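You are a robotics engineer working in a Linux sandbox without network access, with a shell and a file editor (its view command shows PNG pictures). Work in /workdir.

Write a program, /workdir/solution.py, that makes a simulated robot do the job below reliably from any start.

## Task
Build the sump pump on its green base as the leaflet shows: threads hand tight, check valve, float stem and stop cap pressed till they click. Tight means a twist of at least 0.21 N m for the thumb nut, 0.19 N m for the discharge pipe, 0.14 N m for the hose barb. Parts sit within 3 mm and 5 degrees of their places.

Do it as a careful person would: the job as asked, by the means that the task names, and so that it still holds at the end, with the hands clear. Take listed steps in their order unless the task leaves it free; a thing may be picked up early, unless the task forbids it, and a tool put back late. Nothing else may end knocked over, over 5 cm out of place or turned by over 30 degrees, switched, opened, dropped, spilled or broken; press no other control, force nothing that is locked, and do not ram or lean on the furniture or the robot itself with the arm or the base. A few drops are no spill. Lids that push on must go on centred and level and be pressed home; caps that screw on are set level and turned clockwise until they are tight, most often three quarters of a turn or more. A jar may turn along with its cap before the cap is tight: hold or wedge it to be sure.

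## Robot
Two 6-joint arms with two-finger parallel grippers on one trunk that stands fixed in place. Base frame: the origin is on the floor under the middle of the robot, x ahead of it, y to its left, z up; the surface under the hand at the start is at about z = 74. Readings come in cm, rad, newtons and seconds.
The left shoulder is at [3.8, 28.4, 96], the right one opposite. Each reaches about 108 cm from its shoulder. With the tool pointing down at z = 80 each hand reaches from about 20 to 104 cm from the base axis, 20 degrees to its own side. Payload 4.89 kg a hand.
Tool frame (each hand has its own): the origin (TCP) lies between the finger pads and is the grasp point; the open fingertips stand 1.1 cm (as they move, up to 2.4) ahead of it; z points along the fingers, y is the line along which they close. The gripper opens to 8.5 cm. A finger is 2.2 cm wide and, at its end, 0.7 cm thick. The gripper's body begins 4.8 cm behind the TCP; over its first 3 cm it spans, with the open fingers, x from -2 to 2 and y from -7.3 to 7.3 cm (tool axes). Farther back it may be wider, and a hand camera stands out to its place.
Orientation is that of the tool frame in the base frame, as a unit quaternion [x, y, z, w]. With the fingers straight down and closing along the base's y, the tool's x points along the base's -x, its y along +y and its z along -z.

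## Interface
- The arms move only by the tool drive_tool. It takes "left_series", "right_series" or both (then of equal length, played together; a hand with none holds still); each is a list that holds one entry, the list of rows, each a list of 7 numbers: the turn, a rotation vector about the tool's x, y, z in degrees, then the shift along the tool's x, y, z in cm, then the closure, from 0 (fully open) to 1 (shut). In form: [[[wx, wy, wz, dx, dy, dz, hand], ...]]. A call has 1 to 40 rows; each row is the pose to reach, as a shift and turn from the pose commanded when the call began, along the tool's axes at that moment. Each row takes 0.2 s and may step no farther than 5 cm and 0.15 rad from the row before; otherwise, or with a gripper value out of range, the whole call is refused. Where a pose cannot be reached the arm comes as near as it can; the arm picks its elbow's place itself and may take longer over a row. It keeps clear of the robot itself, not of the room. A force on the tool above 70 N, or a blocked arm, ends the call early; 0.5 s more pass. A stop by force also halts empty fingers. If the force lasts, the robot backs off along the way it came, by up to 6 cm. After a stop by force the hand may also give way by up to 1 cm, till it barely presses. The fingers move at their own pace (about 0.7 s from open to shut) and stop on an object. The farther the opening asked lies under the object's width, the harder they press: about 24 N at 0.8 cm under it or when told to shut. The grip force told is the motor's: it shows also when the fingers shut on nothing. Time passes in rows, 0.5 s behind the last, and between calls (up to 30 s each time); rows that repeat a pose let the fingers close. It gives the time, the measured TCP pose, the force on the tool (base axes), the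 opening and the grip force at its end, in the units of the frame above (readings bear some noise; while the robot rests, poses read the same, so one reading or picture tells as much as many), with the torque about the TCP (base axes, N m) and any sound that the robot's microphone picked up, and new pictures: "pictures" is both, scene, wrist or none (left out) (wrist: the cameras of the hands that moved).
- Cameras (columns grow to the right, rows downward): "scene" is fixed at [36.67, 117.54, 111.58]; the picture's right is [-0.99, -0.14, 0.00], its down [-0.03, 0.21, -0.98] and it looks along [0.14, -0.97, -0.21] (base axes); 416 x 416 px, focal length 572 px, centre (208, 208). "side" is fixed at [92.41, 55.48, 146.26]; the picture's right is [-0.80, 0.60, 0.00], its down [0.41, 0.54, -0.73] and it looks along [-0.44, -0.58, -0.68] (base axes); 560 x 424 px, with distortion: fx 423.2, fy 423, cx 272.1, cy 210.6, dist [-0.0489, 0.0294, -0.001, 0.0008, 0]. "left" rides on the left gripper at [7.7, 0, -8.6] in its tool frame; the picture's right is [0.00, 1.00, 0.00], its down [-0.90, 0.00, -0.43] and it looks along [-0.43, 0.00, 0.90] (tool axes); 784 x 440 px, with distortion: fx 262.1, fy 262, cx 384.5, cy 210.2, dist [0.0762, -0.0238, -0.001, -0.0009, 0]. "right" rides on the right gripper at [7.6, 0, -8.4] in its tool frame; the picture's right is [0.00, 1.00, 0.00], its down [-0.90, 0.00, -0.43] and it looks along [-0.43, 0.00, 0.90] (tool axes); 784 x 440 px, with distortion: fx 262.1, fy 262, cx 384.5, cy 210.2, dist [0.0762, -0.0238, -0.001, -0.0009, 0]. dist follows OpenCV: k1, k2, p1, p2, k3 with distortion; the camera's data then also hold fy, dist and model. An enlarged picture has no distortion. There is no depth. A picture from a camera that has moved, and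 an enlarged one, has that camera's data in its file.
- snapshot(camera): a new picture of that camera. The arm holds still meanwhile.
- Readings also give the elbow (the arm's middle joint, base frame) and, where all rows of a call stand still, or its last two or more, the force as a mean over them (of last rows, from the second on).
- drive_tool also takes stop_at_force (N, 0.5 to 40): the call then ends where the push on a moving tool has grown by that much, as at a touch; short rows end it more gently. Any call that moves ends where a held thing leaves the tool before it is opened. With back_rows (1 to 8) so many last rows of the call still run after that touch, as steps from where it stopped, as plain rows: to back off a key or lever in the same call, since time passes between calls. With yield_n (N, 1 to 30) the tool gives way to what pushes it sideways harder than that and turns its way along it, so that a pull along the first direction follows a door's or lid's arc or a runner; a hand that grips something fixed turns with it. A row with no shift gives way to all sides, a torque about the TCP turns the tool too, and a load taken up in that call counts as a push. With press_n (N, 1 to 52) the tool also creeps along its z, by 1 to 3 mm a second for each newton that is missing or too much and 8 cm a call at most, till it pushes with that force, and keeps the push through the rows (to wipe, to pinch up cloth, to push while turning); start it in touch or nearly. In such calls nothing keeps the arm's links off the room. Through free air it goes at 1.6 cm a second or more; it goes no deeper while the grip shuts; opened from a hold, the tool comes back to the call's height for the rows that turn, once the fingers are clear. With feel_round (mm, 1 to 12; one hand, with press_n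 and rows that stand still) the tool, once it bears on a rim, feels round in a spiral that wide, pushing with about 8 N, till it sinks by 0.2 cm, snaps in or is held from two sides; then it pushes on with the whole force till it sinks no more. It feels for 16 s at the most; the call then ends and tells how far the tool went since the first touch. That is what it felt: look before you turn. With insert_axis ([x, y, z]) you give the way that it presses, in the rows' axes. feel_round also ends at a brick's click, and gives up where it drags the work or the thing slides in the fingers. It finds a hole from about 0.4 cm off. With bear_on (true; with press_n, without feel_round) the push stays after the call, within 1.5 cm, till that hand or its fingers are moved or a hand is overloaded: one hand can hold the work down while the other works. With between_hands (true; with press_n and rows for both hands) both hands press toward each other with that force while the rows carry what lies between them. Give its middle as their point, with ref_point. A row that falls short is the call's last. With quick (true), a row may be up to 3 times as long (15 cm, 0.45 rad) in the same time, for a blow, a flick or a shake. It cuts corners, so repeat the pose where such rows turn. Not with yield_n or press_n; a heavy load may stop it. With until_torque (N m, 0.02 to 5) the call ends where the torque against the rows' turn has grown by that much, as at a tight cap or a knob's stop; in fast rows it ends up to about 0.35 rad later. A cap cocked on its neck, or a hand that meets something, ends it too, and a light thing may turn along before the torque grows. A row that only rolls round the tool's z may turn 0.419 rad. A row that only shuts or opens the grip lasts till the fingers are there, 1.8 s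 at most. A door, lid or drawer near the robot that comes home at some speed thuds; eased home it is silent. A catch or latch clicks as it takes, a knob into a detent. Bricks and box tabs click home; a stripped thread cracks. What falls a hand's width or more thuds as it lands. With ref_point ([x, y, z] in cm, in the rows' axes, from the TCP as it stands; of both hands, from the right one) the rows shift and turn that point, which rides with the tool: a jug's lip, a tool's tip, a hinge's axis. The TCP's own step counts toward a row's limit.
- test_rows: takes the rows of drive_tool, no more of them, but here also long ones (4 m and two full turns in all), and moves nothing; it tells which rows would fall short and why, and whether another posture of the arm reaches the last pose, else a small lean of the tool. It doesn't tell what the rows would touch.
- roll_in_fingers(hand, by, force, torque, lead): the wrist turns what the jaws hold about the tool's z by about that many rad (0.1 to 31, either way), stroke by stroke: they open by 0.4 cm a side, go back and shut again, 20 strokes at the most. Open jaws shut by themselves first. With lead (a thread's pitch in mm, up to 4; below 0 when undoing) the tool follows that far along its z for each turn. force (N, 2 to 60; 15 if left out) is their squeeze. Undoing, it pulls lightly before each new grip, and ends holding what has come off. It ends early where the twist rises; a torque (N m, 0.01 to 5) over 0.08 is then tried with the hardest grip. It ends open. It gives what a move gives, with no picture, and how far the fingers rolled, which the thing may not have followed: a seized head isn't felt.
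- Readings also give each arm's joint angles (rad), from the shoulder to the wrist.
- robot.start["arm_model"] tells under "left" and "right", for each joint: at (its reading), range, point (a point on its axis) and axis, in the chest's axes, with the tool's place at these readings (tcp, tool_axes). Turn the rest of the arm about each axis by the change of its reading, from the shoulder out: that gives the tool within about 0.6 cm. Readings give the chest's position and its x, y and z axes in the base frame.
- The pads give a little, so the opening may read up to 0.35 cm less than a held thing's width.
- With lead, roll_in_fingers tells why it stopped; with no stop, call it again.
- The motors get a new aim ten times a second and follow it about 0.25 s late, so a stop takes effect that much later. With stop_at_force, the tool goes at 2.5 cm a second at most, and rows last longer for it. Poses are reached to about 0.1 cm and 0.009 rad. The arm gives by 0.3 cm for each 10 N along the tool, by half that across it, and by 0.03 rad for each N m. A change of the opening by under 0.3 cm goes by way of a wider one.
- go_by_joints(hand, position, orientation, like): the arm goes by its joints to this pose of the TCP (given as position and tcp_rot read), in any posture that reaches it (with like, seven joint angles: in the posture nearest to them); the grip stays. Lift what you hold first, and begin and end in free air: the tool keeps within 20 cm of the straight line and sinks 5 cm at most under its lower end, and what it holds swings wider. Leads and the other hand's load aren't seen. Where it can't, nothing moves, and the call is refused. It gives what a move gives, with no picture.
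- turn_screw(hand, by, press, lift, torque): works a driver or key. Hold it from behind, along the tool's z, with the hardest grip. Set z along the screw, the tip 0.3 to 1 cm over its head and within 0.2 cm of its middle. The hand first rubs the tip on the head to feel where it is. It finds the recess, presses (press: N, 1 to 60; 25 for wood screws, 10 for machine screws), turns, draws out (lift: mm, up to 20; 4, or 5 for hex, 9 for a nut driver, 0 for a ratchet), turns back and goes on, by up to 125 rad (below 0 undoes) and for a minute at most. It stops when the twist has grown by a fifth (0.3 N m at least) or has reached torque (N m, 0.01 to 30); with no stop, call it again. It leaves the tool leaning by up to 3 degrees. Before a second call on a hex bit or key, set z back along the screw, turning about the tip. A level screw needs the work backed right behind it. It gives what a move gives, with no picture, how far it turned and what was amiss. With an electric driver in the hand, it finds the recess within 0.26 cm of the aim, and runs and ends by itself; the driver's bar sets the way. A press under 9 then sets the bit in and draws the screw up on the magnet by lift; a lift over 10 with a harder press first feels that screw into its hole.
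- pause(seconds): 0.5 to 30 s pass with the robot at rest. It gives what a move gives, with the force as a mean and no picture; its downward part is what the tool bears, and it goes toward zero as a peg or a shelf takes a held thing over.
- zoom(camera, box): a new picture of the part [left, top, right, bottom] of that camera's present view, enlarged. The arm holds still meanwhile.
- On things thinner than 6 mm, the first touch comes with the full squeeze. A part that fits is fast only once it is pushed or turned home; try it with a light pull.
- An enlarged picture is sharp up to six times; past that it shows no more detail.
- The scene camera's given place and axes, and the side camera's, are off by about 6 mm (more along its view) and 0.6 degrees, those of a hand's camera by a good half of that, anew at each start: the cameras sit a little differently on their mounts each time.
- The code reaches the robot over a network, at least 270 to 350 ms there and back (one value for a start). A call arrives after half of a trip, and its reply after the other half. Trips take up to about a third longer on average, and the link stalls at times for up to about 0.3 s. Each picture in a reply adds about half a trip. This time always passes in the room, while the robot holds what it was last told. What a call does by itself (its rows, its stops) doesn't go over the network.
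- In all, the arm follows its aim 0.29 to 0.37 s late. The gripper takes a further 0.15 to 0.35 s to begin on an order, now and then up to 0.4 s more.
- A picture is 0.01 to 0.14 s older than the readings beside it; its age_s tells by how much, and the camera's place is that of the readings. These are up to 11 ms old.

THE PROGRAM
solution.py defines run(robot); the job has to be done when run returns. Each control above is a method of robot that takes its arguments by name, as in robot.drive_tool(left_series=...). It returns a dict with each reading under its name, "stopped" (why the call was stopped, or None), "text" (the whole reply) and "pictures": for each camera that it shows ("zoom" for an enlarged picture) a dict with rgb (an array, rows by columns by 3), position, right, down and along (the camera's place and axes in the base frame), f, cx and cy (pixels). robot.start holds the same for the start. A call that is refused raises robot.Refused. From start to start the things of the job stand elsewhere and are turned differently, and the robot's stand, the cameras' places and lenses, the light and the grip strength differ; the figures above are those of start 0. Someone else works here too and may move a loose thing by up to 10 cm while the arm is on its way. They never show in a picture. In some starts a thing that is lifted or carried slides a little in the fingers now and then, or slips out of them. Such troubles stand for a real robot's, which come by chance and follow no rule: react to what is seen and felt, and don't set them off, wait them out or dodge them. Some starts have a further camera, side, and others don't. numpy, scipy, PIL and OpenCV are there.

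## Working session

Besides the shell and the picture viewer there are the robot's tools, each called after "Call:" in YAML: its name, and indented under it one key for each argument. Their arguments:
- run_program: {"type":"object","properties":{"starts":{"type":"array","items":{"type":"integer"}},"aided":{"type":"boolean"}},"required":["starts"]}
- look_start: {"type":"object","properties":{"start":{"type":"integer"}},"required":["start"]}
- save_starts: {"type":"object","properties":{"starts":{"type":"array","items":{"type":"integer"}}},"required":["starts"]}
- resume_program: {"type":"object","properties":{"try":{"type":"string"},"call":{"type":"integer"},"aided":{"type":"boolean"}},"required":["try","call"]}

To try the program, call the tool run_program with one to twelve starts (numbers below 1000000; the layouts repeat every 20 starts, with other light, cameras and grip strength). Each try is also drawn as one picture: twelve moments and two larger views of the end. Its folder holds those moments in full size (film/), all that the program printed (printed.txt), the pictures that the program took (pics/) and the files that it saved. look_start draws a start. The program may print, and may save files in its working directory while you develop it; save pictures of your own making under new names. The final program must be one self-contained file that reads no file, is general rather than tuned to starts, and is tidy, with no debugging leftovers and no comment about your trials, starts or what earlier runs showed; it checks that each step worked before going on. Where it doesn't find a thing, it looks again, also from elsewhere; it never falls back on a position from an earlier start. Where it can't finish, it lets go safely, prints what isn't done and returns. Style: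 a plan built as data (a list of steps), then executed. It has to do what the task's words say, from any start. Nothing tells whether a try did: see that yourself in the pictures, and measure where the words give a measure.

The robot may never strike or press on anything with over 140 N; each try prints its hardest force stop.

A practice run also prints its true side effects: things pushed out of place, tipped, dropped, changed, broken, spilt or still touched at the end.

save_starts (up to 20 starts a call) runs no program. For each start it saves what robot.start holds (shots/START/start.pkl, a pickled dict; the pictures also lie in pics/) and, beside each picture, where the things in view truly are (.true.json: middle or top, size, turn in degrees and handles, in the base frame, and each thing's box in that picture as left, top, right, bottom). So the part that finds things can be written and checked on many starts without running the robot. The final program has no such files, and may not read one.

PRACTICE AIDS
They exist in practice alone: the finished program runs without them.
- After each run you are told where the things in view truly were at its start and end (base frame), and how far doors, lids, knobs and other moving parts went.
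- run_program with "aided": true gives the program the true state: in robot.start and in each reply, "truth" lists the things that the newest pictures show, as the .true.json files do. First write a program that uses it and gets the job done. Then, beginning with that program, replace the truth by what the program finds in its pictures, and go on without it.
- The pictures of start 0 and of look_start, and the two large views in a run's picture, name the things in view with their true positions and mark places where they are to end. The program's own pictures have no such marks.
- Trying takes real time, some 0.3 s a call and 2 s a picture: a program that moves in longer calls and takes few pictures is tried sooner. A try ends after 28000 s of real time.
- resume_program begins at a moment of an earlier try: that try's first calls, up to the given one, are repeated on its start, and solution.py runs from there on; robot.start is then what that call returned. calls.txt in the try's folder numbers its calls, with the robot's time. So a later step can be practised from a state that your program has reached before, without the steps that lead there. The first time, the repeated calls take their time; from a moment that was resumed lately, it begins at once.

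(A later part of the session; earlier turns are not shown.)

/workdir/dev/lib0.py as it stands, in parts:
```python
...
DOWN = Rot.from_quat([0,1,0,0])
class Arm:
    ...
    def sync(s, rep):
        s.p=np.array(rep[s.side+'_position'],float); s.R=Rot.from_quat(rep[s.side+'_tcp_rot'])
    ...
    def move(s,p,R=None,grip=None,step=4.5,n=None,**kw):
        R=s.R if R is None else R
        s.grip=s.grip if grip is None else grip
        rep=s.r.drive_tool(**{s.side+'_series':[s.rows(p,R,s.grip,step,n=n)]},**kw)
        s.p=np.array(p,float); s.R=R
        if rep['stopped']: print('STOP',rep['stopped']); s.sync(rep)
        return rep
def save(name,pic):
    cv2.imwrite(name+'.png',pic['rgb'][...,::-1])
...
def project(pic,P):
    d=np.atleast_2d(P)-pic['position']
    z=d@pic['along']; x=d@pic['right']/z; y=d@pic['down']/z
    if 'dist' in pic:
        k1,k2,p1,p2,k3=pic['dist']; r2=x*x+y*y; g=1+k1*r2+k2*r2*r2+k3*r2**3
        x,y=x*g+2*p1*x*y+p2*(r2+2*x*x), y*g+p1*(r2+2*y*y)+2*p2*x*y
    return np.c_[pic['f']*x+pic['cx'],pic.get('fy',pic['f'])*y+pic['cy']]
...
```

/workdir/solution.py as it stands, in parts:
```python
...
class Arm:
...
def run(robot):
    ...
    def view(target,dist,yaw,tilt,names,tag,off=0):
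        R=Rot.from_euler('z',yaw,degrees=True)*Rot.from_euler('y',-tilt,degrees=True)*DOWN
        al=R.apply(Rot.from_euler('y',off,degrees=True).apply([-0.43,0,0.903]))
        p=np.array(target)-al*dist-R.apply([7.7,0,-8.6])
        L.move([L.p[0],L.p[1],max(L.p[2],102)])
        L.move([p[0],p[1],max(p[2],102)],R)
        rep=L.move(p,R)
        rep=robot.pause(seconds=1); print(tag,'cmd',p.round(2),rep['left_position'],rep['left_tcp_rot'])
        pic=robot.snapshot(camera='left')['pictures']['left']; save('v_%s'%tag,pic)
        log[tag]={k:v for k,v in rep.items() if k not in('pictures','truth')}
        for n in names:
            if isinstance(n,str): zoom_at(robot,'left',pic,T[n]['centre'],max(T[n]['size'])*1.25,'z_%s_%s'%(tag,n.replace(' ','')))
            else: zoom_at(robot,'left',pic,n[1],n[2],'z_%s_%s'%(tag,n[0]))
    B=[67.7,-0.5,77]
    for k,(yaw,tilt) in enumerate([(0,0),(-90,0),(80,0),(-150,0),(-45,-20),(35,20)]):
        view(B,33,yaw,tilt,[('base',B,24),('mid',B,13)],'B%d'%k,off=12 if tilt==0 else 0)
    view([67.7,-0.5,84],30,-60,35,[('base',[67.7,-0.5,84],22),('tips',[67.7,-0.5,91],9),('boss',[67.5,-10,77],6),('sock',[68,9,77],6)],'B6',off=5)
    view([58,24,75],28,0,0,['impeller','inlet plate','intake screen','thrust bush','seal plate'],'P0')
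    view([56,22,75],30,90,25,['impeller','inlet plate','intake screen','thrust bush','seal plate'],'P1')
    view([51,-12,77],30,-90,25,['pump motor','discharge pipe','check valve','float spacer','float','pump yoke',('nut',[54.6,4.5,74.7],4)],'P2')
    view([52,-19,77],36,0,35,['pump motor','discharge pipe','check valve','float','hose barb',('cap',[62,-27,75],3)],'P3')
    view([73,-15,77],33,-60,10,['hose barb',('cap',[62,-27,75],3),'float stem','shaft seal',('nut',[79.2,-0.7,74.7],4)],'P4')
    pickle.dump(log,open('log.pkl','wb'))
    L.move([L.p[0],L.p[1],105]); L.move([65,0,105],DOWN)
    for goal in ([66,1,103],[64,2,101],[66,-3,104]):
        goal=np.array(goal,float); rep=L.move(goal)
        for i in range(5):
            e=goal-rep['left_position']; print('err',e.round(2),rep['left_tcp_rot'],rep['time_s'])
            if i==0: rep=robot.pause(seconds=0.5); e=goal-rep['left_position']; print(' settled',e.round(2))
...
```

Call:
run_program:
  starts: [0]
  aided: true

```text
start 0: the program crashed; ended at 124 s after 110 calls; force stops 0; side effects: none; picture: runs/008_start0/film.png
truly, at the start (base frame, cm): thrust bush middle [67.7, 16.4, 74.4], turned -15.0 degrees; impeller middle [49.4, 16.8, 78.2], turned -104.0 degrees; inlet plate middle [63.1, 27.2, 75.3], turned -83.0 degrees; intake screen middle [48.6, 27.2, 75.4], turned -88.0 degrees; seal plate middle [77.2, 20.9, 75.4], turned -3.0 degrees; shaft seal middle [79.6, 5.6, 74.6], turned 17.0 degrees; pump motor middle [49.9, -13.0, 79.0], turned 177.0 degrees; pump yoke middle [46.2, 1.5, 74.5], turned -8.0 degrees; float spacer middle [54.3, -5.4, 75.5], turned -157.0 degrees; float middle [45.0, -26.3, 76.5], turned 81.0 degrees; thumb nut middle [54.6, 4.5, 74.7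], turned -58.0 degrees; thumb nut middle [79.2, -0.7, 74.7], turned 118.0 degrees; discharge pipe middle [60.1, -19.5, 78.2], turned -71.0 degrees; check valve middle [53.0, -22.6, 77.0], turned -70.0 degrees; hose barb middle [76.0, -17.5, 76.5], turned 3.0 degrees; float stem middle [73.1, -25.0, 82.3], turned -74.0 degrees
truly, at the end (base frame, cm): thrust bush middle [67.7, 16.4, 74.4], turned -15.0 degrees; impeller middle [49.4, 16.8, 78.2], turned -104.0 degrees; inlet plate middle [63.1, 27.2, 75.3], turned -83.0 degrees; intake screen middle [48.6, 27.2, 75.4], turned -88.0 degrees; seal plate middle [77.2, 20.9, 75.4], turned -3.0 degrees; shaft seal middle [79.6, 5.6, 74.6], turned 17.0 degrees; pump motor middle [49.9, -13.0, 79.0], turned 177.0 degrees; pump yoke middle [46.2, 1.5, 74.5], turned -8.0 degrees; float spacer middle [54.3, -5.4, 75.5], turned -157.0 degrees; float middle [45.0, -26.3, 76.5], turned 81.0 degrees; thumb nut middle [54.6, 4.5, 74.7], turned -58.0 degrees; thumb nut middle [79.2, -0.7, 74.7], turned 118.0 degrees; discharge pipe middle [60.1, -19.5, 78.2], turned -71.0 degrees; check valve middle [53.0, -22.6, 77.0], turned -70.0 degrees; hose barb middle [76.0, -17.5, 76.5], turned 3.0 degrees; float stem middle [73.1, -25.0, 82.3], turned -74.0 degrees
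B0 cmd [ 67.72  -0.5  100.5 ] [67.86, -0.68, 100.41] [0.0, 1.0, 0.0, 0.0]
B1 cmd [ 67.7   -0.52 100.5 ] [67.69, -0.6, 100.47] [0.706, 0.708, -0.001, -0.001]
B2 cmd [ 67.7   -0.48 100.5 ] [67.74, -0.38, 100.4] [-0.642, 0.767, 0.001, 0.0]
B3 cmd [ 67.69  -0.51 100.5 ] [67.73, -0.43, 100.51] [0.969, -0.249, -0.001, 0.001]
B4 cmd [68.51 -1.31 99.14] [66.87, 0.38, 99.26] [0.969, -0.249, -0.001, 0.001]
B5 cmd [56.77 -8.16 94.7 ] [70.09, -1.18, 94.86] [0.97, -0.244, -0.004, 0.003]
B6 cmd [60.96 11.17 98.38] [50.58, -5.76, 93.54] [-0.49, 0.8, 0.003, 0.347]
P0 cmd [53.66 24.   91.68] [44.34, -19.34, 87.08] [0.839, -0.516, 0.17, -0.007]
P1 cmd [56.    9.47 89.56] [48.88, -21.93, 87.46] [0.891, -0.432, 0.138, 0.02]
P2 cmd [51.    0.53 91.56] [47.93, -29.69, 94.52] [0.382, 0.75, -0.201, 0.501]
P3 cmd [ 31.91 -19.    92.12] [41.69, -36.05, 104.71] [0.079, 0.832, -0.219, 0.503]
P4 cmd [67.96 -6.28 96.75] [73.31, -28.14, 123.95] [0.577, 0.725, -0.101, 0.362]
err [ -5.71  19.71 -23.  ] [0.131, 0.944, -0.193, 0.233] 122.3
 settled [ -5.74  19.71 -22.96]
Traceback (most recent call last):
  File "solution.py", line 70, in run
    rep=L.move(L.p+e,n=2)
  File "solution.py", line 16, in move
    rep=s.r.drive_tool(**{s.side+'_series':[s.rows(p,R,s.grip,step,n=n)]},**kw)
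Refused: row 1 steps farther than a row can; nothing moved
```

```bash
cd /workdir; python3 - <<'EOF'
s=open('solution.py').read()
s=s.replace("""        L.move([p[0],p[1],max(p[2],102)],R)
""","""        L.move([62,0,105],DOWN)
        L.move([p[0],p[1],max(p[2],102)],R)
""").replace("(35,20)]","(35,15)]")
s=s.replace("""        return rep
def save""","""        if np.linalg.norm(s.p-rep[s.side+'_position'])>1.5: print('SHORT',rep['text']); s.sync(rep)
        return rep
def save""")
s=s.replace("view([52,-19,77],36,0,35,","view([52,-19,77],36,-20,30,")
open('solution.py','w').write(s)
s=open('dev/lib0.py').read()
s=s.replace("""        return rep
def save""","""        if np.linalg.norm(s.p-rep[s.side+'_position'])>1.5: print('SHORT',rep['text']); s.sync(rep)
        return rep
def save""")
open('dev/lib0.py','w').write(s)
EOF
```

```text
(no output)
```

Call:
run_program:
  starts: [0]
  aided: true

```text
start 0: the program ran to its end; ended at 186 s after 140 calls; force stops 0; side effects: none; picture: runs/009_start0/film.png
truly, at the start (base frame, cm): thrust bush middle [67.7, 16.4, 74.4], turned -15.0 degrees; impeller middle [49.4, 16.8, 78.2], turned -104.0 degrees; inlet plate middle [63.1, 27.2, 75.3], turned -83.0 degrees; intake screen middle [48.6, 27.2, 75.4], turned -88.0 degrees; seal plate middle [77.2, 20.9, 75.4], turned -3.0 degrees; shaft seal middle [79.6, 5.6, 74.6], turned 17.0 degrees; pump motor middle [49.9, -13.0, 79.0], turned 177.0 degrees; pump yoke middle [46.2, 1.5, 74.5], turned -8.0 degrees; float spacer middle [54.3, -5.4, 75.5], turned -157.0 degrees; float middle [45.0, -26.3, 76.5], turned 81.0 degrees; thumb nut middle [54.6, 4.5, 74.7], turned -58.0 degrees; thumb nut middle [79.2, -0.7, 74.7], turned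 118.0 degrees; discharge pipe middle [60.1, -19.5, 78.2], turned -71.0 degrees; check valve middle [53.0, -22.6, 77.0], turned -70.0 degrees; hose barb middle [76.0, -17.5, 76.5], turned 3.0 degrees; float stem middle [73.1, -25.0, 82.3], turned -74.0 degrees
truly, at the end (base frame, cm): thrust bush middle [67.7, 16.4, 74.4], turned -15.0 degrees; impeller middle [49.4, 16.8, 78.2], turned -104.0 degrees; inlet plate middle [63.1, 27.2, 75.3], turned -83.0 degrees; intake screen middle [48.6, 27.2, 75.4], turned -88.0 degrees; seal plate middle [77.2, 20.9, 75.4], turned -3.0 degrees; shaft seal middle [79.6, 5.6, 74.6], turned 17.0 degrees; pump motor middle [49.9, -13.0, 79.0], turned 177.0 degrees; pump yoke middle [46.2, 1.5, 74.5], turned -8.0 degrees; float spacer middle [54.3, -5.4, 75.5], turned -157.0 degrees; float middle [45.0, -26.3, 76.5], turned 81.0 degrees; thumb nut middle [54.6, 4.5, 74.7], turned -58.0 degrees; thumb nut middle [79.2, -0.7, 74.7], turned 118.0 degrees; discharge pipe middle [60.1, -19.5, 78.2], turned -71.0 degrees; check valve middle [53.0, -22.6, 77.0], turned -70.0 degrees; hose barb middle [76.0, -17.5, 76.5], turned 3.0 degrees; float stem middle [73.1, -25.0, 82.3], turned -74.0 degrees
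B0 cmd [ 67.72  -0.5  100.5 ] [67.74, -0.64, 100.47] [0.0, 1.0, 0.0, 0.0]
B1 cmd [ 67.7   -0.52 100.5 ] [67.61, -0.45, 100.44] [0.708, 0.707, 0.001, -0.001]
B2 cmd [ 67.7   -0.48 100.5 ] [67.69, -0.47, 100.57] [-0.643, 0.766, -0.001, 0.0]
B3 cmd [ 67.69  -0.51 100.5 ] [67.67, -0.45, 100.54] [0.966, 0.258, 0.0, 0.001]
B4 cmd [68.51 -1.31 99.14] [68.5, -1.41, 99.1] [0.376, 0.91, 0.067, -0.161]
B5 cmd [58.07 -7.24 95.8 ] [58.02, -7.41, 95.9] [-0.298, 0.946, 0.039, 0.124]
B6 cmd [60.96 11.17 98.38] [61.05, 11.08, 98.23] [0.476, 0.826, -0.15, 0.261]
P0 cmd [53.66 24.   91.68] [53.52, 23.72, 91.8] [0.001, 1.0, 0.001, 0.001]
P1 cmd [56.    9.47 89.56] [55.78, 9.4, 90.08] [-0.69, 0.691, 0.152, 0.154]
P2 cmd [51.    0.53 91.56] [51.2, 0.47, 91.58] [0.689, 0.692, -0.152, 0.153]
P3 cmd [ 34.44 -12.61  93.81] [34.36, -12.59, 94.22] [0.167, 0.951, -0.046, 0.255]
P4 cmd [67.96 -6.28 96.75] [67.95, -6.36, 96.8] [0.499, 0.862, -0.045, 0.076]
err [ 0.01  0.05 -0.3 ] [0.0, 1.0, -0.001, -0.002] 159.8
 settled [ 0.    0.02 -0.29]
err [0.01 0.04 0.19] [0.0, 1.0, 0.0, -0.002] 162.5
err [0.   0.03 0.  ] [0.0, 1.0, 0.0, -0.002] 163.8
err [-0.1  -0.1   0.02] [0.0, 1.0, 0.0, -0.002] 165.2
err [0.07 0.04 0.  ] [0.0, 1.0, 0.0, -0.002] 166.5
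err [-0.11  0.   -0.12] [0.0, 1.0, -0.001, -0.002] 169.0
 settled [-0.11  0.01 -0.15]
err [ 0.01 -0.09  0.06] [0.0, 1.0, 0.0, -0.002] 171.6
err [0.12 0.06 0.07] [0.0, 1.0, 0.0, -0.002] 173.0
err [-0.02  0.05  0.06] [0.0, 1.0, 0.0, -0.002] 174.3
err [-0.01  0.05 -0.05] [0.0, 1.0, 0.0, -0.002] 175.6
err [-0.1   0.18 -0.03] [0.0, 1.0, 0.001, -0.002] 178.3
 settled [-0.08  0.18 -0.07]
err [-0.04 -0.01  0.04] [0.0, 1.0, 0.0, -0.002] 181.0
err [ 0.08 -0.04  0.09] [0.0, 1.0, 0.0, -0.002] 182.3
err [ 0.08 -0.02 -0.05] [0.0, 1.0, 0.0, -0.002] 183.6
err [ 0.08 -0.02 -0.04] [0.0, 1.0, 0.0, -0.002] 185.0
```

```bash
cd /workdir; cat dev/lib0.py > solution.py; cat >> solution.py <<'EOF'
def run(robot):
    L=Arm(robot,'left')
    L.move([62,5,105],DOWN)
    def pr(tag,rep): print(tag,(np.array(rep['left_position'])-L.p).round(2),rep['left_tcp_rot'],rep['time_s'],rep['left_contact_force'],rep['left_moment'])
    for i in range(4): pr('zero',L.move(L.p,n=2))
    for i in range(5): pr('tiny .01',L.move(L.p+[0.01,0,0],n=1))
    for i in range(5): pr('tiny .04',L.move(L.p+[0.04,0,0],n=1))
    for i in range(6): pr('x .1',L.move(L.p+[0.1,0,0],n=1))
    for i in range(6): pr('z .3 n1',L.move(L.p+[0,0,-0.3],n=1))
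    for i in range(6): pr('z 1 n5',L.move(L.p+[0,0,-1],n=5))
    for i in range(5): pr('z 1 force',L.move(L.p+[0,0,1],n=2,stop_at_force=5))
    for i in range(4): pr('grip',L.move(L.p,grip=0.2*i+.1,n=1))
    for i in range(4): pr('turn',L.move(L.p,Rot.from_euler('z',5*i+5,degrees=True)*DOWN,n=1))
    for i in range(3): pr('pause',robot.pause(seconds=2))
    print(robot.pause(seconds=2)['text'])
    print(robot.test_rows(left_series=[[[0,0,0,-30,-40,0,0]]]))
EOF
cat > dev/ba.py <<'EOF'
import cv2,json,glob,pickle,numpy as np,sys
from scipy.optimize import least_squares
from scipy.spatial.transform import Rotation as Rot
def load(f):
    p={a:(np.array(b) if isinstance(b,list) else b) for a,b in json.load(open(f[:-4]+'.json')).items()}
    p['rgb']=cv2.imread(f)[...,::-1].copy(); return p
def rays(p,uv):
    K=np.array([[p['f'],0,p['cx']],[0,p.get('fy',p['f']),p['cy']],[0,0,1]])
    x=cv2.undistortPoints(uv.reshape(-1,1,2).astype(float),K,p.get('dist',np.zeros(5))).reshape(-1,2)
    return np.c_[x,np.ones(len(x))]
def axes(p):
    A=np.c_[p['right'],p['down'],p['along']]; u,_,v=np.linalg.svd(A); return u@v
if __name__=='__main__':
    d='/workdir/runs/009_start0/'
    fs=sorted(glob.glob(d+'z_B*_base.png')+glob.glob(d+'z_B*_mid.png')+glob.glob(d+'z_P*plate.png')+glob.glob(d+'z_P*yoke.png'))
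    P=[load(f) for f in fs]
    # table-plane rectification, then SIFT
    S=22.
    sift=cv2.SIFT_create(contrastThreshold=0.01)
    from lib0 import project
    gx,gy=np.meshgrid(np.arange(35,90,1/S),np.arange(-30,40,1/S)); G=np.c_[gx.ravel(),gy.ravel(),np.full(gx.size,74.)]
    F=[]
    for p in P:
        uv=project(p,G).astype(np.float32).reshape(*gx.shape,2)
        im=cv2.remap(cv2.cvtColor(p['rgb'],cv2.COLOR_RGB2GRAY),uv[...,0],uv[...,1],cv2.INTER_LINEAR)
        m=((uv[...,0]>15)&(uv[...,0]<769)&(uv[...,1]>15)&(uv[...,1]<425)).astype(np.uint8)
        k,de=sift.detectAndCompute(im,m); xy=np.array([q.pt for q in k])-0.25
        sz=np.array([q.size for q in k])
        W=np.c_[35+xy[:,0]/S,-30+xy[:,1]/S,np.full(len(xy),74.)]
        F.append((W,de,rays(p,project(p,W)),sz))
    M=[]
    for i in range(len(P)):
        for j in range(i):
            if np.linalg.norm(P[i]['position']-P[j]['position'])<1: continue
            for m in cv2.BFMatcher().knnMatch(F[i][1],F[j][1],k=2):
                a,b=m[0].queryIdx,m[0].trainIdx
                if m[0].distance<0.7*m[1].distance and np.linalg.norm(F[i][0][a]-F[j][0][b])<1.2 and F[i][3][a]<14: M.append((i,j,*F[i][2][a],*F[j][2][b]))
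    M=np.array(M); print(len(M))
    A=np.array([axes(p) for p in P]); C=np.array([p['position'] for p in P])
    def hit(x,i,r):
        i=i.astype(int); c=C[i]+A[i]@x[:3]; dd=np.einsum('nij,nj->ni',A[i],Rot.from_rotvec(x[3:6]).apply(r))
        return (c+dd*((74+x[6]-c[:,2])/dd[:,2])[:,None])[:,:2]
    for free in (0,1):
      res=lambda x:np.r_[(hit(x,M[:,0],M[:,2:5])-hit(x,M[:,1],M[:,5:8])).ravel(),x[6]*(0 if free else 100)]
      x=np.zeros(7)
      for sc in (.3,.1,.03,.015): x=least_squares(res,x,loss='cauchy',f_scale=sc).x
      r=np.linalg.norm(res(x)[:-1].reshape(-1,2),axis=1)
      print(x[:3],np.degrees(x[3:6]),x[6],np.percentile(r,[25,50,75]))
      if not free: np.save('he0.npy',x[:6])
    r=res(x)[:-1].reshape(-1,2)
    for i in range(len(P)):
        for j in range(i):
            m=(M[:,0]==i)&(M[:,1]==j)&(np.linalg.norm(r,axis=1)<.2)
            if m.sum()>12: print(fs[i][-14:],fs[j][-14:],m.sum(),np.median(r[m],0).round(3))
EOF
cd dev; python3 ba.py
```

```text
3432
[-0.24088898 -0.0215659  -0.05580137] [ 0.0787563  -0.22475028 -0.05363125] 2.3895890908823152e-05 [0.02054821 0.03255196 0.05479515]
[-0.23758222 -0.01806815 -0.05617378] [ 0.08160547 -0.23034375 -0.05153215] 0.0060248300802310875 [0.02063232 0.03275344 0.05486218]
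/z_B1_base.png /z_B0_base.png 86 [-0.016 -0.002]
/z_B1_base.png 0/z_B0_mid.png 42 [-0.022 -0.019]
0/z_B1_mid.png /z_B0_base.png 39 [-0.013 -0.004]
/z_B2_base.png /z_B0_base.png 97 [-0.014 -0.001]
/z_B2_base.png 0/z_B0_mid.png 40 [-0.014 -0.015]
/z_B2_base.png /z_B1_base.png 103 [-0.001 -0.009]
/z_B2_base.png 0/z_B1_mid.png 41 [-0.015  0.008]
0/z_B2_mid.png /z_B0_base.png 27 [-0.031  0.013]
0/z_B2_mid.png /z_B1_base.png 25 [-0.008  0.015]
0/z_B2_mid.png 0/z_B1_mid.png 26 [-0.017  0.029]
/z_B3_base.png /z_B0_base.png 98 [-0.009  0.012]
/z_B3_base.png 0/z_B0_mid.png 37 [-0.026 -0.007]
/z_B3_base.png /z_B1_base.png 120 [0.008 0.007]
/z_B3_base.png 0/z_B1_mid.png 33 [0.002 0.017]
/z_B3_base.png /z_B2_base.png 100 [0.017 0.006]
/z_B3_base.png 0/z_B2_mid.png 27 [ 0.015 -0.008]
0/z_B3_mid.png /z_B0_base.png 19 [-0.019 -0.008]
0/z_B3_mid.png /z_B1_base.png 33 [ 0.002 -0.001]
0/z_B3_mid.png /z_B2_base.png 19 [ 0.007 -0.011]
0/z_B3_mid.png 0/z_B2_mid.png 17 [ 0.018 -0.021]
/z_B4_base.png /z_B0_base.png 141 [-0.032  0.007]
/z_B4_base.png 0/z_B0_mid.png 38 [-0.038 -0.002]
/z_B4_base.png /z_B1_base.png 113 [-0.02   0.004]
/z_B4_base.png 0/z_B1_mid.png 39 [-0.03   0.011]
/z_B4_base.png /z_B2_base.png 127 [-0.02   0.013]
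/z_B4_base.png 0/z_B2_mid.png 31 [-0.011 -0.003]
/z_B4_base.png /z_B3_base.png 85 [-0.025  0.001]
/z_B4_base.png 0/z_B3_mid.png 16 [-0.017  0.014]
0/z_B4_mid.png /z_B0_base.png 54 [-0.021  0.005]
0/z_B4_mid.png 0/z_B0_mid.png 29 [-0.019 -0.008]
0/z_B4_mid.png /z_B1_base.png 59 [0.001 0.007]
0/z_B4_mid.png 0/z_B1_mid.png 31 [-0.011  0.011]
0/z_B4_mid.png /z_B2_base.png 43 [0.007 0.006]
0/z_B4_mid.png 0/z_B2_mid.png 16 [ 0.018 -0.011]
0/z_B4_mid.png /z_B3_base.png 50 [ 0.003 -0.003]
/z_B5_base.png /z_B0_base.png 55 [-0.024  0.012]
/z_B5_base.png /z_B1_base.png 32 [-0.002  0.011]
/z_B5_base.png 0/z_B1_mid.png 18 [-0.008  0.017]
/z_B5_base.png /z_B2_base.png 51 [0.001 0.017]
/z_B5_base.png 0/z_B2_mid.png 25 [ 0.017 -0.003]
/z_B5_base.png /z_B3_base.png 46 [-0.013  0.01 ]
/z_B5_base.png 0/z_B3_mid.png 20 [-0.001  0.028]
/z_B5_base.png /z_B4_base.png 33 [0.015 0.012]
/z_B5_base.png 0/z_B4_mid.png 17 [-0.001  0.01 ]
0/z_B5_mid.png 0/z_B0_mid.png 13 [-0.004  0.005]
/z_B6_base.png /z_B0_base.png 67 [-0.018  0.047]
/z_B6_base.png /z_B1_base.png 55 [0.006 0.026]
/z_B6_base.png 0/z_B1_mid.png 18 [-0.004  0.041]
/z_B6_base.png /z_B2_base.png 43 [0.01  0.027]
/z_B6_base.png /z_B3_base.png 35 [-0.022  0.037]
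/z_B6_base.png /z_B4_base.png 47 [0.026 0.018]
/z_B6_base.png 0/z_B4_mid.png 30 [0.01  0.029]
/z_B6_base.png /z_B5_base.png 25 [0.009 0.021]
2_pumpyoke.png /z_B0_base.png 36 [-0.023  0.044]
2_pumpyoke.png /z_B1_base.png 31 [-0.003  0.032]
2_pumpyoke.png 0/z_B1_mid.png 23 [-0.009  0.046]
2_pumpyoke.png /z_B2_base.png 36 [0.014 0.033]
2_pumpyoke.png /z_B3_base.png 19 [-0.021  0.019]
2_pumpyoke.png /z_B4_base.png 30 [0.018 0.046]
2_pumpyoke.png 0/z_B4_mid.png 27 [-0.001  0.04 ]
2_pumpyoke.png /z_B5_base.png 33 [0.003 0.028]
2_pumpyoke.png /z_B6_base.png 33 [-0.011  0.013]
```

Call:
run_program:
  starts: [0]

```text
start 0: the program ran to its end; ended at 73 s after 51 calls; force stops 0; side effects: none; picture: runs/010_start0/film.png
truly, at the start (base frame, cm): thrust bush middle [67.7, 16.4, 74.4], turned -15.0 degrees; impeller middle [49.4, 16.8, 78.2], turned -104.0 degrees; inlet plate middle [63.1, 27.2, 75.3], turned -83.0 degrees; intake screen middle [48.6, 27.2, 75.4], turned -88.0 degrees; seal plate middle [77.2, 20.9, 75.4], turned -3.0 degrees; shaft seal middle [79.6, 5.6, 74.6], turned 17.0 degrees; pump motor middle [49.9, -13.0, 79.0], turned 177.0 degrees; pump yoke middle [46.2, 1.5, 74.5], turned -8.0 degrees; float spacer middle [54.3, -5.4, 75.5], turned -157.0 degrees; float middle [45.0, -26.3, 76.5], turned 81.0 degrees; thumb nut middle [54.6, 4.5, 74.7], turned -58.0 degrees; thumb nut middle [79.2, -0.7, 74.7], turned 118.0 degrees; discharge pipe middle [60.1, -19.5, 78.2], turned -71.0 degrees; check valve middle [53.0, -22.6, 77.0], turned -70.0 degrees; hose barb middle [76.0, -17.5, 76.5], turned 3.0 degrees; float stem middle [73.1, -25.0, 82.3], turned -74.0 degrees
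truly, at the end (base frame, cm): thrust bush middle [67.7, 16.4, 74.4], turned -15.0 degrees; impeller middle [49.4, 16.8, 78.2], turned -104.0 degrees; inlet plate middle [63.1, 27.2, 75.3], turned -83.0 degrees; intake screen middle [48.6, 27.2, 75.4], turned -88.0 degrees; seal plate middle [77.2, 20.9, 75.4], turned -3.0 degrees; shaft seal middle [79.6, 5.6, 74.6], turned 17.0 degrees; pump motor middle [49.9, -13.0, 79.0], turned 177.0 degrees; pump yoke middle [46.2, 1.5, 74.5], turned -8.0 degrees; float spacer middle [54.3, -5.4, 75.5], turned -157.0 degrees; float middle [45.0, -26.3, 76.5], turned 81.0 degrees; thumb nut middle [54.6, 4.5, 74.7], turned -58.0 degrees; thumb nut middle [79.2, -0.7, 74.7], turned 118.0 degrees; discharge pipe middle [60.1, -19.5, 78.2], turned -71.0 degrees; check valve middle [53.0, -22.6, 77.0], turned -70.0 degrees; hose barb middle [76.0, -17.5, 76.5], turned 3.0 degrees; float stem middle [73.1, -25.0, 82.3], turned -74.0 degrees
.0] 46.3 [-1.0, -0.3, -0.1] [0.02, -0.05, 0.01]
z 1 force [-0.06 -0.08  0.02] [0.0, 1.0, 0.0, 0.0] 47.6 [-0.3, 0.0, 0.2] [0.04, 0.05, 0.02]
z 1 force [-0.05  0.01  0.09] [0.0, 1.0, 0.0, 0.0] 49.0 [0.1, 0.4, -1.1] [-0.02, 0.02, 0.0]
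z 1 force [-0.02 -0.09 -0.02] [0.0, 1.0, 0.0, 0.0] 50.3 [0.1, 0.1, 0.3] [-0.01, -0.04, 0.0]
grip [-0.01 -0.09  0.08] [0.0, 1.0, 0.0, 0.0] 52.0 [-0.8, 0.6, -0.1] [-0.02, -0.02, 0.02]
grip [-0.01 -0.09  0.08] [0.0, 1.0, 0.0, 0.0] 53.8 [0.2, -0.8, 1.1] [-0.01, 0.02, 0.0]
grip [-0.01 -0.09  0.08] [0.0, 1.0, 0.0, 0.0] 55.3 [0.5, 0.8, 0.4] [-0.01, -0.01, -0.02]
grip [-0.01 -0.09  0.08] [0.0, 1.0, 0.0, 0.0] 56.9 [-0.2, -0.2, 0.1] [-0.02, 0.01, 0.0]
turn [-0.05  0.01 -0.03] [-0.044, 0.999, 0.0, 0.0] 58.0 [-0.1, 0.5, 0.3] [0.01, -0.02, 0.01]
turn [-0.01 -0.11 -0.01] [-0.085, 0.996, 0.0, 0.0] 59.1 [0.7, -0.2, 0.7] [-0.02, 0.03, 0.04]
turn [-0.04  0.01 -0.03] [-0.131, 0.991, 0.0, 0.0] 60.3 [-0.1, 0.9, -0.8] [0.0, -0.02, 0.02]
turn [-0.04  0.   -0.03] [-0.173, 0.985, 0.0, 0.0] 61.4 [-0.4, -0.2, -0.4] [0.02, 0.03, 0.03]
pause [-0.04  0.   -0.03] [-0.173, 0.985, 0.0, 0.0] 64.2 [0.8, -0.1, 0.0] [-0.01, -0.04, -0.03]
pause [-0.04  0.   -0.03] [-0.173, 0.985, 0.0, 0.0] 67.0 [-0.8, 0.0, -0.2] [-0.02, 0.01, -0.03]
pause [-0.04  0.   -0.03] [-0.173, 0.985, 0.0, 0.0] 69.8 [0.1, 0.6, -0.4] [0.0, 0.03, 0.01]
time_s: 72.7
left_position: [62.81, 5.0, 102.17]
left_tcp_rot: [-0.173, 0.985, 0.0, 0.0]
left_contact_force: [-0.4, -0.1, -0.8]
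left_mean force: [0.06, 0.16, -0.09]
left_moment: [-0.03, -0.03, -0.02]
left_finger_gap: 2.53
left_finger_force: 0.1
left_joint angles: [0.379, 0.44, 0.0, 1.339, 1.778, 1.571, 0.726]
left_elbow: [22.61, 34.66, 134.4]
right_position: [61.62, -40.63, 105.4]
right_tcp_rot: [0.0, 1.0, 0.0, 0.0]
right_contact_force: [0.0, 0.3, 0.3]
right_mean force: [-0.01, -0.14, -0.06]
right_moment: [0.03, 0.03, -0.02]
right_finger_gap: 8.52
right_finger_force: 0.1
right_joint angles: [-0.218, 0.134, 0.0, 1.655, 1.789, 1.571, -0.218]
right_elbow: [11.55, -42.44, 138.23]
chest position: [0.01, 0.01, 95.98]
chest axes: [[1.0, 0.0, 0.0], [0.0, 1.0, 0.0], [0.0, 0.0, 1.0]]
{'stopped': None, 'text': 'left hand would fall short: row 1 (row 1: joint 3 at its end (1 is at the shoulder); short by 30.8 cm and 0.0 rad; no clear posture reaches the last pose from here)', 'left hand would fall short': 'row 1 (row 1: joint 3 at its end (1 is at the shoulder); short by 30.8 cm and 0.0 rad; no clear posture reaches the last pose from here)', 'pictures': {}}
```

```bash
cd /workdir; head -37 runs/010_start0/printed.txt | cut -c1-90
```

```text
zero [-0.12 -0.29 -0.2 ] [0.0, 1.0, 0.0, 0.0] 3.0 [1.3, -0.1, -0.1] [0.02, -0.01, -0.04]
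zero [-0.12 -0.29 -0.21] [0.0, 1.0, 0.0, 0.0] 4.4 [0.5, -0.1, -1.1] [-0.02, -0.03, 0.01]
zero [-0.12 -0.29 -0.21] [0.0, 1.0, 0.0, 0.0] 5.7 [0.6, 1.2, -0.7] [0.05, 0.0, 0.03]
zero [-0.12 -0.29 -0.21] [0.0, 1.0, 0.0, 0.0] 7.0 [0.2, -0.4, -0.6] [0.0, 0.0, 0.01]
tiny .01 [-0.04 -0.17 -0.1 ] [0.0, 1.0, 0.0, 0.0] 8.2 [-0.2, -0.1, -0.2] [-0.01, -0.01, 0.
tiny .01 [-0.05 -0.17 -0.11] [0.0, 1.0, 0.0, 0.0] 9.3 [0.9, -0.3, 0.1] [0.02, 0.02, 0.04]
tiny .01 [ 0.01 -0.15 -0.09] [0.0, 1.0, 0.0, 0.0] 10.4 [-0.6, 0.9, -0.5] [0.01, 0.02, 0.02
tiny .01 [-0.03 -0.05 -0.12] [0.0, 1.0, 0.0, 0.0] 11.6 [0.4, -0.3, 0.6] [-0.02, -0.04, -0.
tiny .01 [-0.04 -0.06 -0.11] [0.0, 1.0, 0.0, 0.0] 12.7 [0.0, -1.4, 0.4] [0.0, -0.01, 0.0]
tiny .04 [ 0.05 -0.05 -0.09] [0.0, 1.0, 0.0, 0.0] 13.8 [-0.9, 0.4, -0.6] [0.04, 0.0, 0.0]
tiny .04 [ 0.01 -0.06 -0.01] [0.0, 1.0, 0.0, 0.0] 14.9 [-0.2, 0.3, -0.7] [0.02, -0.03, 0.0
tiny .04 [-0.03 -0.06 -0.01] [0.0, 1.0, 0.0, 0.0] 16.1 [0.0, -1.0, 1.0] [-0.01, -0.01, 0.0
tiny .04 [ 0.02  0.07 -0.12] [0.0, 1.0, 0.0, 0.0] 17.2 [-0.5, 0.2, -0.3] [0.0, -0.02, 0.03
tiny .04 [-0.03 -0.07 -0.08] [0.0, 1.0, 0.0, 0.0] 18.4 [-0.7, 0.1, 0.5] [0.04, 0.02, 0.01]
x .1 [-0.05  0.04  0.03] [0.0, 1.0, 0.0, 0.0] 19.5 [-0.2, 0.4, -1.4] [0.01, 0.0, 0.0]
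x .1 [-0.05  0.05  0.02] [0.0, 1.0, 0.0, 0.0] 20.7 [0.0, 0.0, -0.9] [0.0, -0.04, -0.03]
x .1 [-0.04  0.06  0.01] [0.0, 1.0, 0.0, 0.0] 21.8 [0.5, 0.4, 0.5] [0.01, -0.01, -0.01]
x .1 [-0.05 -0.04  0.01] [0.0, 1.0, 0.0, 0.0] 22.9 [0.3, -0.3, 0.6] [0.01, -0.01, -0.04]
x .1 [-0.05  0.    0.  ] [0.0, 1.0, 0.0, 0.0] 24.1 [-1.1, -0.6, 0.8] [-0.02, 0.01, 0.02]
x .1 [-0.03  0.   -0.1 ] [0.0, 1.0, 0.0, 0.0] 25.2 [0.1, -0.3, -0.6] [-0.01, 0.03, 0.02]
z .3 n1 [-0.06 -0.02 -0.02] [0.0, 1.0, 0.0, 0.0] 26.3 [0.6, -0.8, -0.8] [0.0, 0.02, -0.03]
z .3 n1 [-0.03 -0.12 -0.05] [0.0, 1.0, 0.0, 0.0] 27.5 [0.3, 0.8, -0.3] [0.0, 0.0, 0.0]
z .3 n1 [-0.04 -0.12 -0.03] [0.0, 1.0, 0.0, 0.0] 28.6 [0.3, 0.1, -0.2] [-0.03, -0.02, 0.0]
z .3 n1 [-0.05 -0.13  0.06] [0.0, 1.0, 0.0, 0.0] 29.8 [0.5, 0.0, 0.5] [-0.01, 0.03, 0.03]
z .3 n1 [-0.04 -0.01 -0.05] [0.0, 1.0, 0.0, 0.0] 30.9 [0.2, 0.4, 0.2] [0.0, 0.0, -0.02]
z .3 n1 [ 0.04  0.   -0.07] [0.0, 1.0, 0.0, 0.0] 32.0 [0.9, 1.0, 0.1] [0.0, 0.01, 0.0]
z 1 n5 [-0.04  0.   -0.06] [0.0, 1.0, 0.0, 0.0] 34.0 [0.4, -0.6, -1.0] [-0.02, -0.03, -0.0
z 1 n5 [-0.03 -0.11  0.07] [0.0, 1.0, 0.0, 0.0] 35.9 [-0.3, 0.8, -0.4] [-0.02, -0.03, -0.0
z 1 n5 [-0.09 -0.01  0.03] [0.0, 1.0, 0.0, 0.0] 37.9 [0.5, 0.0, 0.3] [0.0, 0.0, 0.0]
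z 1 n5 [-0.03  0.11 -0.03] [0.0, 1.0, 0.0, 0.0] 39.8 [0.5, 0.8, 0.3] [0.01, 0.02, 0.0]
z 1 n5 [-0.01 -0.11  0.07] [0.0, 1.0, 0.0, 0.0] 41.7 [0.0, 0.2, 0.2] [0.02, 0.04, -0.01]
z 1 n5 [-0.03 -0.1   0.07] [0.0, 1.0, 0.0, 0.0] 43.7 [0.1, -0.2, -0.1] [0.01, 0.0, 0.02]
z 1 force [-0.02 -0.08  0.02] [0.0, 1.0, 0.0, 0.0] 45.0 [-0.4, -0.2, 1.6] [-0.01, -0.02, -
z 1 force [-0.04  0.01  0.07] [0.0, 1.0, 0.0, 0.0] 46.3 [-1.0, -0.3, -0.1] [0.02, -0.05, 0
z 1 force [-0.06 -0.08  0.02] [0.0, 1.0, 0.0, 0.0] 47.6 [-0.3, 0.0, 0.2] [0.04, 0.05, 0.02
z 1 force [-0.05  0.01  0.09] [0.0, 1.0, 0.0, 0.0] 49.0 [0.1, 0.4, -1.1] [-0.02, 0.02, 0.0
z 1 force [-0.02 -0.09 -0.02] [0.0, 1.0, 0.0, 0.0] 50.3 [0.1, 0.1, 0.3] [-0.01, -0.04, 0.0
```

```bash
cd /workdir/dev; cat > geo.py <<'EOF'
import cv2
import numpy as np
from scipy.spatial.transform import Rotation as Rot

TABLE = 74.0


def unit(v):
    return v / np.maximum(np.linalg.norm(v, axis=-1, keepdims=True), 1e-9)


class Pose:
    """A rigid placement: rotation matrix R, then shift t."""

    def __init__(self, t=(0, 0, 0), R=None):
        self.t = np.array(t, float)
        self.R = np.eye(3) if R is None else R

    def __call__(self, points):
        return np.asarray(points, float) @ self.R.T + self.t

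    def __mul__(self, other):
        return Pose(self(other.t), self.R @ other.R)

    def inv(self):
        return Pose(-self.t @ self.R, self.R.T)

    def nudged(self, change):
        """Shifted and turned by six numbers, in its own axes."""
        return self * Pose(change[:3], Rot.from_rotvec(change[3:6]).as_matrix())


def upright(x, y, z, yaw=0.0):
    return Pose((x, y, z), Rot.from_euler("z", yaw).as_matrix())


class Lathe:
    """A body of revolution round a vertical axis, given by its outline of (radius, height)."""

    def __init__(self, outline, at=(0.0, 0.0)):
        self.outline = np.array(outline, float)
        self.at = np.array([*at, 0.0])

    def hit(self, eye, rays):
        """The least t at which eye + t * ray meets the body."""
        o = eye - self.at
        rr = (rays[:, :2] ** 2).sum(1), rays[:, :2] @ o[:2], o[:2] @ o[:2]
        first = np.full(len(rays), np.inf)
        for (r0, z0), (r1, z1) in zip(self.outline, np.roll(self.outline, -1, 0)):
            if r0 == r1 == 0:
                continue
            with np.errstate(all="ignore"):
                if z0 == z1:
                    t = (z0 - o[2]) / rays[:, 2]
                    r = np.sqrt(rr[0] * t * t + 2 * rr[1] * t + rr[2])
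                    first = np.where((t > 0) & ((r - r0) * (r - r1) <= 0), np.minimum(first, t), first)
                    continue
                slope = (r1 - r0) / (z1 - z0)
                p, q = r0 + slope * (o[2] - z0), slope * rays[:, 2]
                a, b, c = rr[0] - q * q, rr[1] - p * q, rr[2] - p * p
                for sign in (-1, 1):
                    t = (-b + sign * np.sqrt(b * b - a * c)) / a
                    z = o[2] + t * rays[:, 2]
                    first = np.where((t > 0) & ((z - z0) * (z - z1) <= 0), np.minimum(first, t), first)
        return first

    def edges(self, eye, step):
        """Points and directions along its rims and its silhouette."""
        points, along = [], []
        for r, z in self.outline[self.outline[:, 0] > 0]:
            a = np.linspace(0, 2 * np.pi, max(16, int(2 * np.pi * r / step)), endpoint=False)
            points.append(np.c_[r * np.cos(a), r * np.sin(a), z + 0 * a])
            along.append(np.c_[-np.sin(a), np.cos(a), 0 * a])
        o = eye - self.at
        for (r0, z0), (r1, z1) in zip(self.outline, self.outline[1:]):
            if z1 - z0 < 0.25 or r0 == 0:
                continue
            cosine = (r0 + (r1 - r0) / (z1 - z0) * (o[2] - z0)) / max(np.hypot(*o[:2]), 1e-6)
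            for side in (-1, 1) if abs(cosine) < 1 else ():
                a = np.arctan2(o[1], o[0]) + side * np.arccos(cosine)
                ends = np.array([[r * np.cos(a), r * np.sin(a), z] for r, z in ((r0, z0), (r1, z1))])
                points.append(line(*ends, step))
                along.append(np.tile(unit(ends[1] - ends[0]), (len(points[-1]), 1)))
        return np.vstack(points) + self.at, np.vstack(along)


def line(a, b, step):
    n = max(2, int(np.linalg.norm(b - a) / step))
    return a + ((np.arange(n) + 0.5) / n)[:, None] * (b - a)


class View:
    """A picture together with its camera, corrected by the measured error of the mount."""

    def __init__(self, pic, mount=np.zeros(6)):
        u, _, vt = np.linalg.svd(np.c_[pic["right"], pic["down"], pic["along"]])
        self.told = Pose(pic["position"], u @ vt)
        self.camera = self.told.nudged(mount)
        self.f = np.array([pic["f"], pic.get("fy", pic["f"])])
        self.centre = np.array([pic["cx"], pic["cy"]])
        self.dist = np.array(pic.get("dist", np.zeros(5)))
        self.rgb = pic["rgb"]
        self.size = np.array(self.rgb.shape[1::-1])
        self.log = np.log(cv2.GaussianBlur(self.rgb.astype(np.float32), (0, 0), 0.7) + 20)

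    def project(self, points, camera=None):
        p = (camera or self.camera).inv()(points)
        z = np.maximum(p[..., 2], 1e-3)
        x, y = np.clip(p[..., 0] / z, -2, 2), np.clip(p[..., 1] / z, -2, 2)
        k1, k2, p1, p2, k3 = self.dist
        r2 = np.minimum(x * x + y * y, 3.5)
        gain = 1 + r2 * (k1 + r2 * (k2 + r2 * k3))
        return np.stack([x * gain + 2 * p1 * x * y + p2 * (r2 + 2 * x * x),
                         y * gain + 2 * p2 * x * y + p1 * (r2 + 2 * y * y)], -1) * self.f + self.centre

    def inside(self, uv, margin=2):
        return ((uv > margin) & (uv < self.size - 1 - margin)).all(-1)

    def sample(self, image, uv):
        uv = uv.astype(np.float32)
        return cv2.remap(image, uv[..., 0], uv[..., 1], cv2.INTER_LINEAR, borderMode=cv2.BORDER_REPLICATE)
EOF
cat > rz.py <<'EOF'
from geo import *
from ba import load
import glob,sys
HE=np.load('he0.npy')
d9='/workdir/runs/009_start0/'; d5='/workdir/runs/005_start0/'
def views(*pats):
    V=[]
    for p in pats:
        for f in sorted(glob.glob(d9+'z_'+p+'.png')+glob.glob(d5+'z_'+p+'.png')):
            v=View(load(f),HE); v.name=f.split('/')[-1]
            v.gx=cv2.Sobel(v.log,cv2.CV_32F,1,0)/8; v.gy=cv2.Sobel(v.log,cv2.CV_32F,0,1)/8; V.append(v)
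    return V
def ring_score(V,x,y,r,z,n=72):
    x,y,r,z=np.broadcast_arrays(*[np.asarray(a,float) for a in (x,y,r,z)]); sh=x.shape
    x,y,r,z=[a.ravel()[:,None] for a in (x,y,r,z)]
    a=np.linspace(0,2*np.pi,n,endpoint=False); out=[]
    for k in range(0,len(x),8000):
        s=slice(k,k+8000); tot=0
        P=np.stack([x[s]+r[s]*np.cos(a),y[s]+r[s]*np.sin(a),74+z[s]+0*a],-1)
        for v in V:
            uv=v.project(P); t=unit(np.roll(uv,-1,1)-np.roll(uv,1,1))
            gx,gy=v.sample(v.gx,uv),v.sample(v.gy,uv)
            gn=np.linalg.norm(gx*t[...,1:]-gy*t[...,:1],axis=-1); gt=np.linalg.norm(gx*t[...,:1]+gy*t[...,1:],axis=-1)
            g=np.maximum(gn-2*gt,0)
            tot=tot+(g/(g+0.04)*v.inside(uv)).mean(1)
        out.append(tot/len(V))
    return np.concatenate(out).reshape(sh)
def locate(V,x,y,r,z,dr=.2,dz=.2,dxy=.16):
    p=np.array([x,y,r,z]); w=np.array([dxy,dxy,dr,dz])
    for it in range(4):
        g=np.meshgrid(*[np.linspace(-1,1,7 if it else 11)*w[i]+p[i] for i in range(4)],indexing='ij')
        s=ring_score(V,*g,n=48); k=np.unravel_index(s.argmax(),s.shape); p=np.array([a[k] for a in g]); w=w/3
    return p,s.max()
def rzmap(V,x,y,R,Z,name,z0=-.2,st=.02):
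    r,z=np.meshgrid(np.arange(0.1,R,st),np.arange(z0,Z,st))
    s=ring_score(V,x,y,r,z)
    from scipy.ndimage import maximum_filter
    pk=np.argwhere((s==maximum_filter(s,(13,7)))&(s>0.3*s.max()))
    pk=sorted(pk.tolist(),key=lambda k:-s[k[0],k[1]])[:14]
    print(name,'(%.2f %.2f)'%(x,y),' '.join('(%.2f,%.2f|%d)'%(r[a,b],z[a,b],100*s[a,b]) for a,b in sorted(pk)))
if __name__=='__main__':
    for name,pats,x,y,r,z,R,Z in [
     ('bush',['*thrustbush'],67.7,16.4,1.55,.8,1.8,1),
     ('impeller',['*impeller'],49.4,16.8,3.4,.3,3.6,8.7),
     ('inlet',['*inletplate'],63.1,27.2,1.5,2.5,5.4,2.7),
     ('screen',['*screen'],48.6,27.2,4.4,2.8,4.8,3),
     ('sealplate',['*sealplate'],77.2,20.9,5.15,.7,5.4,2.9),
     ('seal',['*shaftseal'],79.6,5.6,1.15,1.2,1.4,1.4),
     ('motor',['*motor'],49.9,-13,1.4,10,4.4,10.2),
     ('spacer',['*spacer'],54.3,-5.4,1.05,3,1.3,3.2),
     ('float',['*_float'],45,-26.3,.7,4.9,2.9,5.2),
     ('nut',['P2_nut'],54.6,4.5,1.4,1.5,1.7,1.7),
     ('nut',['P4_nut'],79.2,-.7,1.4,1.5,1.7,1.7),
     ('pipe',['*pipe'],60.1,-19.5,1.1,8.5,2.1,8.7),
     ('valve',['*valve'],53,-22.6,1.2,6,2.5,6.2),
     ('barb',['*barb'],76,-17.5,.8,5,2,5.2),
     ]:
        V=views(*pats); p,s=locate(V,x,y,r,z,dxy=.1); print(len(V),p.round(3),round(s,2)); rzmap(V,p[0],p[1],R,Z,name)
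    V=views('B*_mid','e_base','b_base'); p,s=locate(V,67.8,-.5,5.1,3.6,dr=.4,dz=.8,dxy=.7); print(p,s); rzmap(V,p[0],p[1],5.7,4.5,'base')
EOF
time python3 rz.py
```

```text
3 [67.611 16.536  1.59   0.778] 0.7
bush (67.61 16.54) (1.46,-0.14|32) (1.60,0.04|36) (0.14,0.42|22) (1.78,0.58|34) (0.44,0.70|74) (1.60,0.78|68) (0.56,0.82|56) (0.20,0.90|23)
3 [49.312 16.923  3.4    0.348] 0.6
impeller (49.31 16.92) (0.20,-0.20|17) (3.40,0.34|59) (0.98,0.44|19) (1.00,1.02|25) (1.02,1.30|25) (1.00,2.38|53) (0.50,2.42|30) (0.88,2.78|19) (0.50,8.34|52) (0.32,8.54|44)
3 [62.965 27.314  1.685  2.49 ] 0.74
inlet (62.97 27.31) (5.18,0.62|52) (1.80,0.68|36) (4.94,0.90|40) (1.98,0.92|33) (4.82,0.98|38) (5.22,1.20|43) (4.50,1.30|47) (5.38,1.56|48) (4.64,1.62|73) (5.18,1.76|77) (4.82,1.82|57) (1.98,2.24|42) (1.68,2.48|73) (2.20,2.48|63)
3 [48.511 27.295  4.233  2.758] 0.65
screen (48.51 27.30) (4.24,0.14|48) (3.82,0.40|23) (4.20,0.42|43) (3.90,0.76|23) (3.80,0.86|23) (3.78,1.20|21) (4.60,1.32|19) (4.62,1.60|23) (3.72,2.08|19) (3.84,2.18|19) (4.58,2.76|58) (4.22,2.78|63)
3 [77.126 21.048  5.197  0.665] 0.44
sealplate (77.13 21.05) (5.20,0.66|43) (5.20,1.28|70) (0.30,1.50|29) (0.48,1.62|29) (0.18,1.98|29) (1.64,2.30|35) (1.42,2.44|34) (1.86,2.44|37) (1.64,2.56|28) (1.24,2.58|73) (2.00,2.60|56) (1.84,2.72|48) (1.40,2.74|58) (1.60,2.88|29)
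2 [79.504  5.742  1.197  1.05 ] 0.82
seal (79.50 5.74) (1.18,-0.04|48) (0.10,0.16|27) (0.40,0.34|29) (0.30,0.50|29) (0.90,0.72|32) (0.16,0.74|27) (0.54,1.04|88) (1.20,1.04|82) (0.66,1.14|65)
4 [ 49.83  -12.859   1.575   9.793] 0.49
motor (49.83 -12.86) (4.20,0.06|27) (4.24,0.44|24) (4.24,2.40|19) (4.24,5.42|19) (4.20,7.00|64) (1.30,7.12|21) (1.40,7.36|24) (3.70,7.48|51) (1.60,7.54|34) (2.00,7.82|23) (1.62,8.02|19) (1.60,9.80|48) (1.38,9.98|47)
2 [54.173 -5.258  1.097  2.969] 0.87
spacer (54.17 -5.26) (1.10,0.08|49) (0.40,2.56|28) (0.86,2.64|43) (0.96,2.78|40) (0.66,2.90|89) (1.10,2.98|86) (0.76,3.02|68) (0.48,3.14|34) (0.88,3.20|45)
3 [ 44.918 -26.264   0.675   4.79 ] 0.83
float (44.92 -26.26) (2.70,0.60|28) (2.70,4.38|60) (0.68,4.78|80) (2.10,4.96|63) (0.90,4.98|61)
1 [54.525  4.638  1.462  1.637] 0.42
nut (54.52 4.64) (1.36,-0.18|16) (1.38,0.18|17) (1.38,0.36|18) (1.56,0.58|18) (0.22,0.68|25) (1.46,0.72|23) (0.10,0.98|30) (1.66,1.08|24) (0.18,1.20|36) (1.60,1.28|31) (0.10,1.44|19) (1.46,1.64|33) (0.16,1.68|17) (0.34,1.68|45)
1 [79.143 -0.633  1.44   1.484] 0.38
nut (79.14 -0.63) (1.52,0.66|20) (1.68,0.90|23) (1.68,1.08|24) (0.32,1.48|62) (1.44,1.48|34) (0.22,1.68|36)
3 [ 60.045 -19.363   1.145   8.485] 0.57
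pipe (60.05 -19.36) (1.76,-0.20|22) (1.90,0.08|22) (1.88,1.64|39) (1.32,1.72|23) (1.74,1.80|20) (1.34,8.32|66) (1.14,8.48|56)
4 [ 52.905 -22.481   1.19    5.965] 0.68
valve (52.91 -22.48) (1.90,-0.00|25) (2.30,2.46|30) (0.12,4.24|28) (2.30,4.48|52) (1.24,4.66|26) (0.92,4.78|26) (2.00,4.78|32) (1.20,4.98|36) (1.20,5.18|28) (1.72,5.24|26) (1.64,5.38|27) (1.56,5.52|29) (1.18,5.56|26) (1.20,5.98|65)
3 [ 75.955 -17.431   0.788   4.983] 0.91
barb (75.95 -17.43) (1.82,0.04|41) (0.36,0.94|30) (1.78,1.62|37) (1.14,1.76|40) (1.14,2.58|36) (1.12,3.36|38) (1.14,4.20|36) (0.78,4.98|90) (0.98,4.98|68)
[67.9762963   0.26049383  4.61111111  4.00691358] 0.3232131506410467
base (67.98 0.26) (4.70,-0.20|22) (4.52,-0.16|22) (4.12,0.34|22) (3.56,1.04|25) (3.38,1.30|27) (3.26,1.80|23) (3.38,1.88|24) (3.28,2.28|23) (4.04,2.34|23) (3.14,2.42|22) (4.86,3.18|25) (3.36,3.98|24) (4.62,3.98|31) (3.54,4.18|22)
real	0m52.781s
user	0m48.118s
sys	0m3.731s
```

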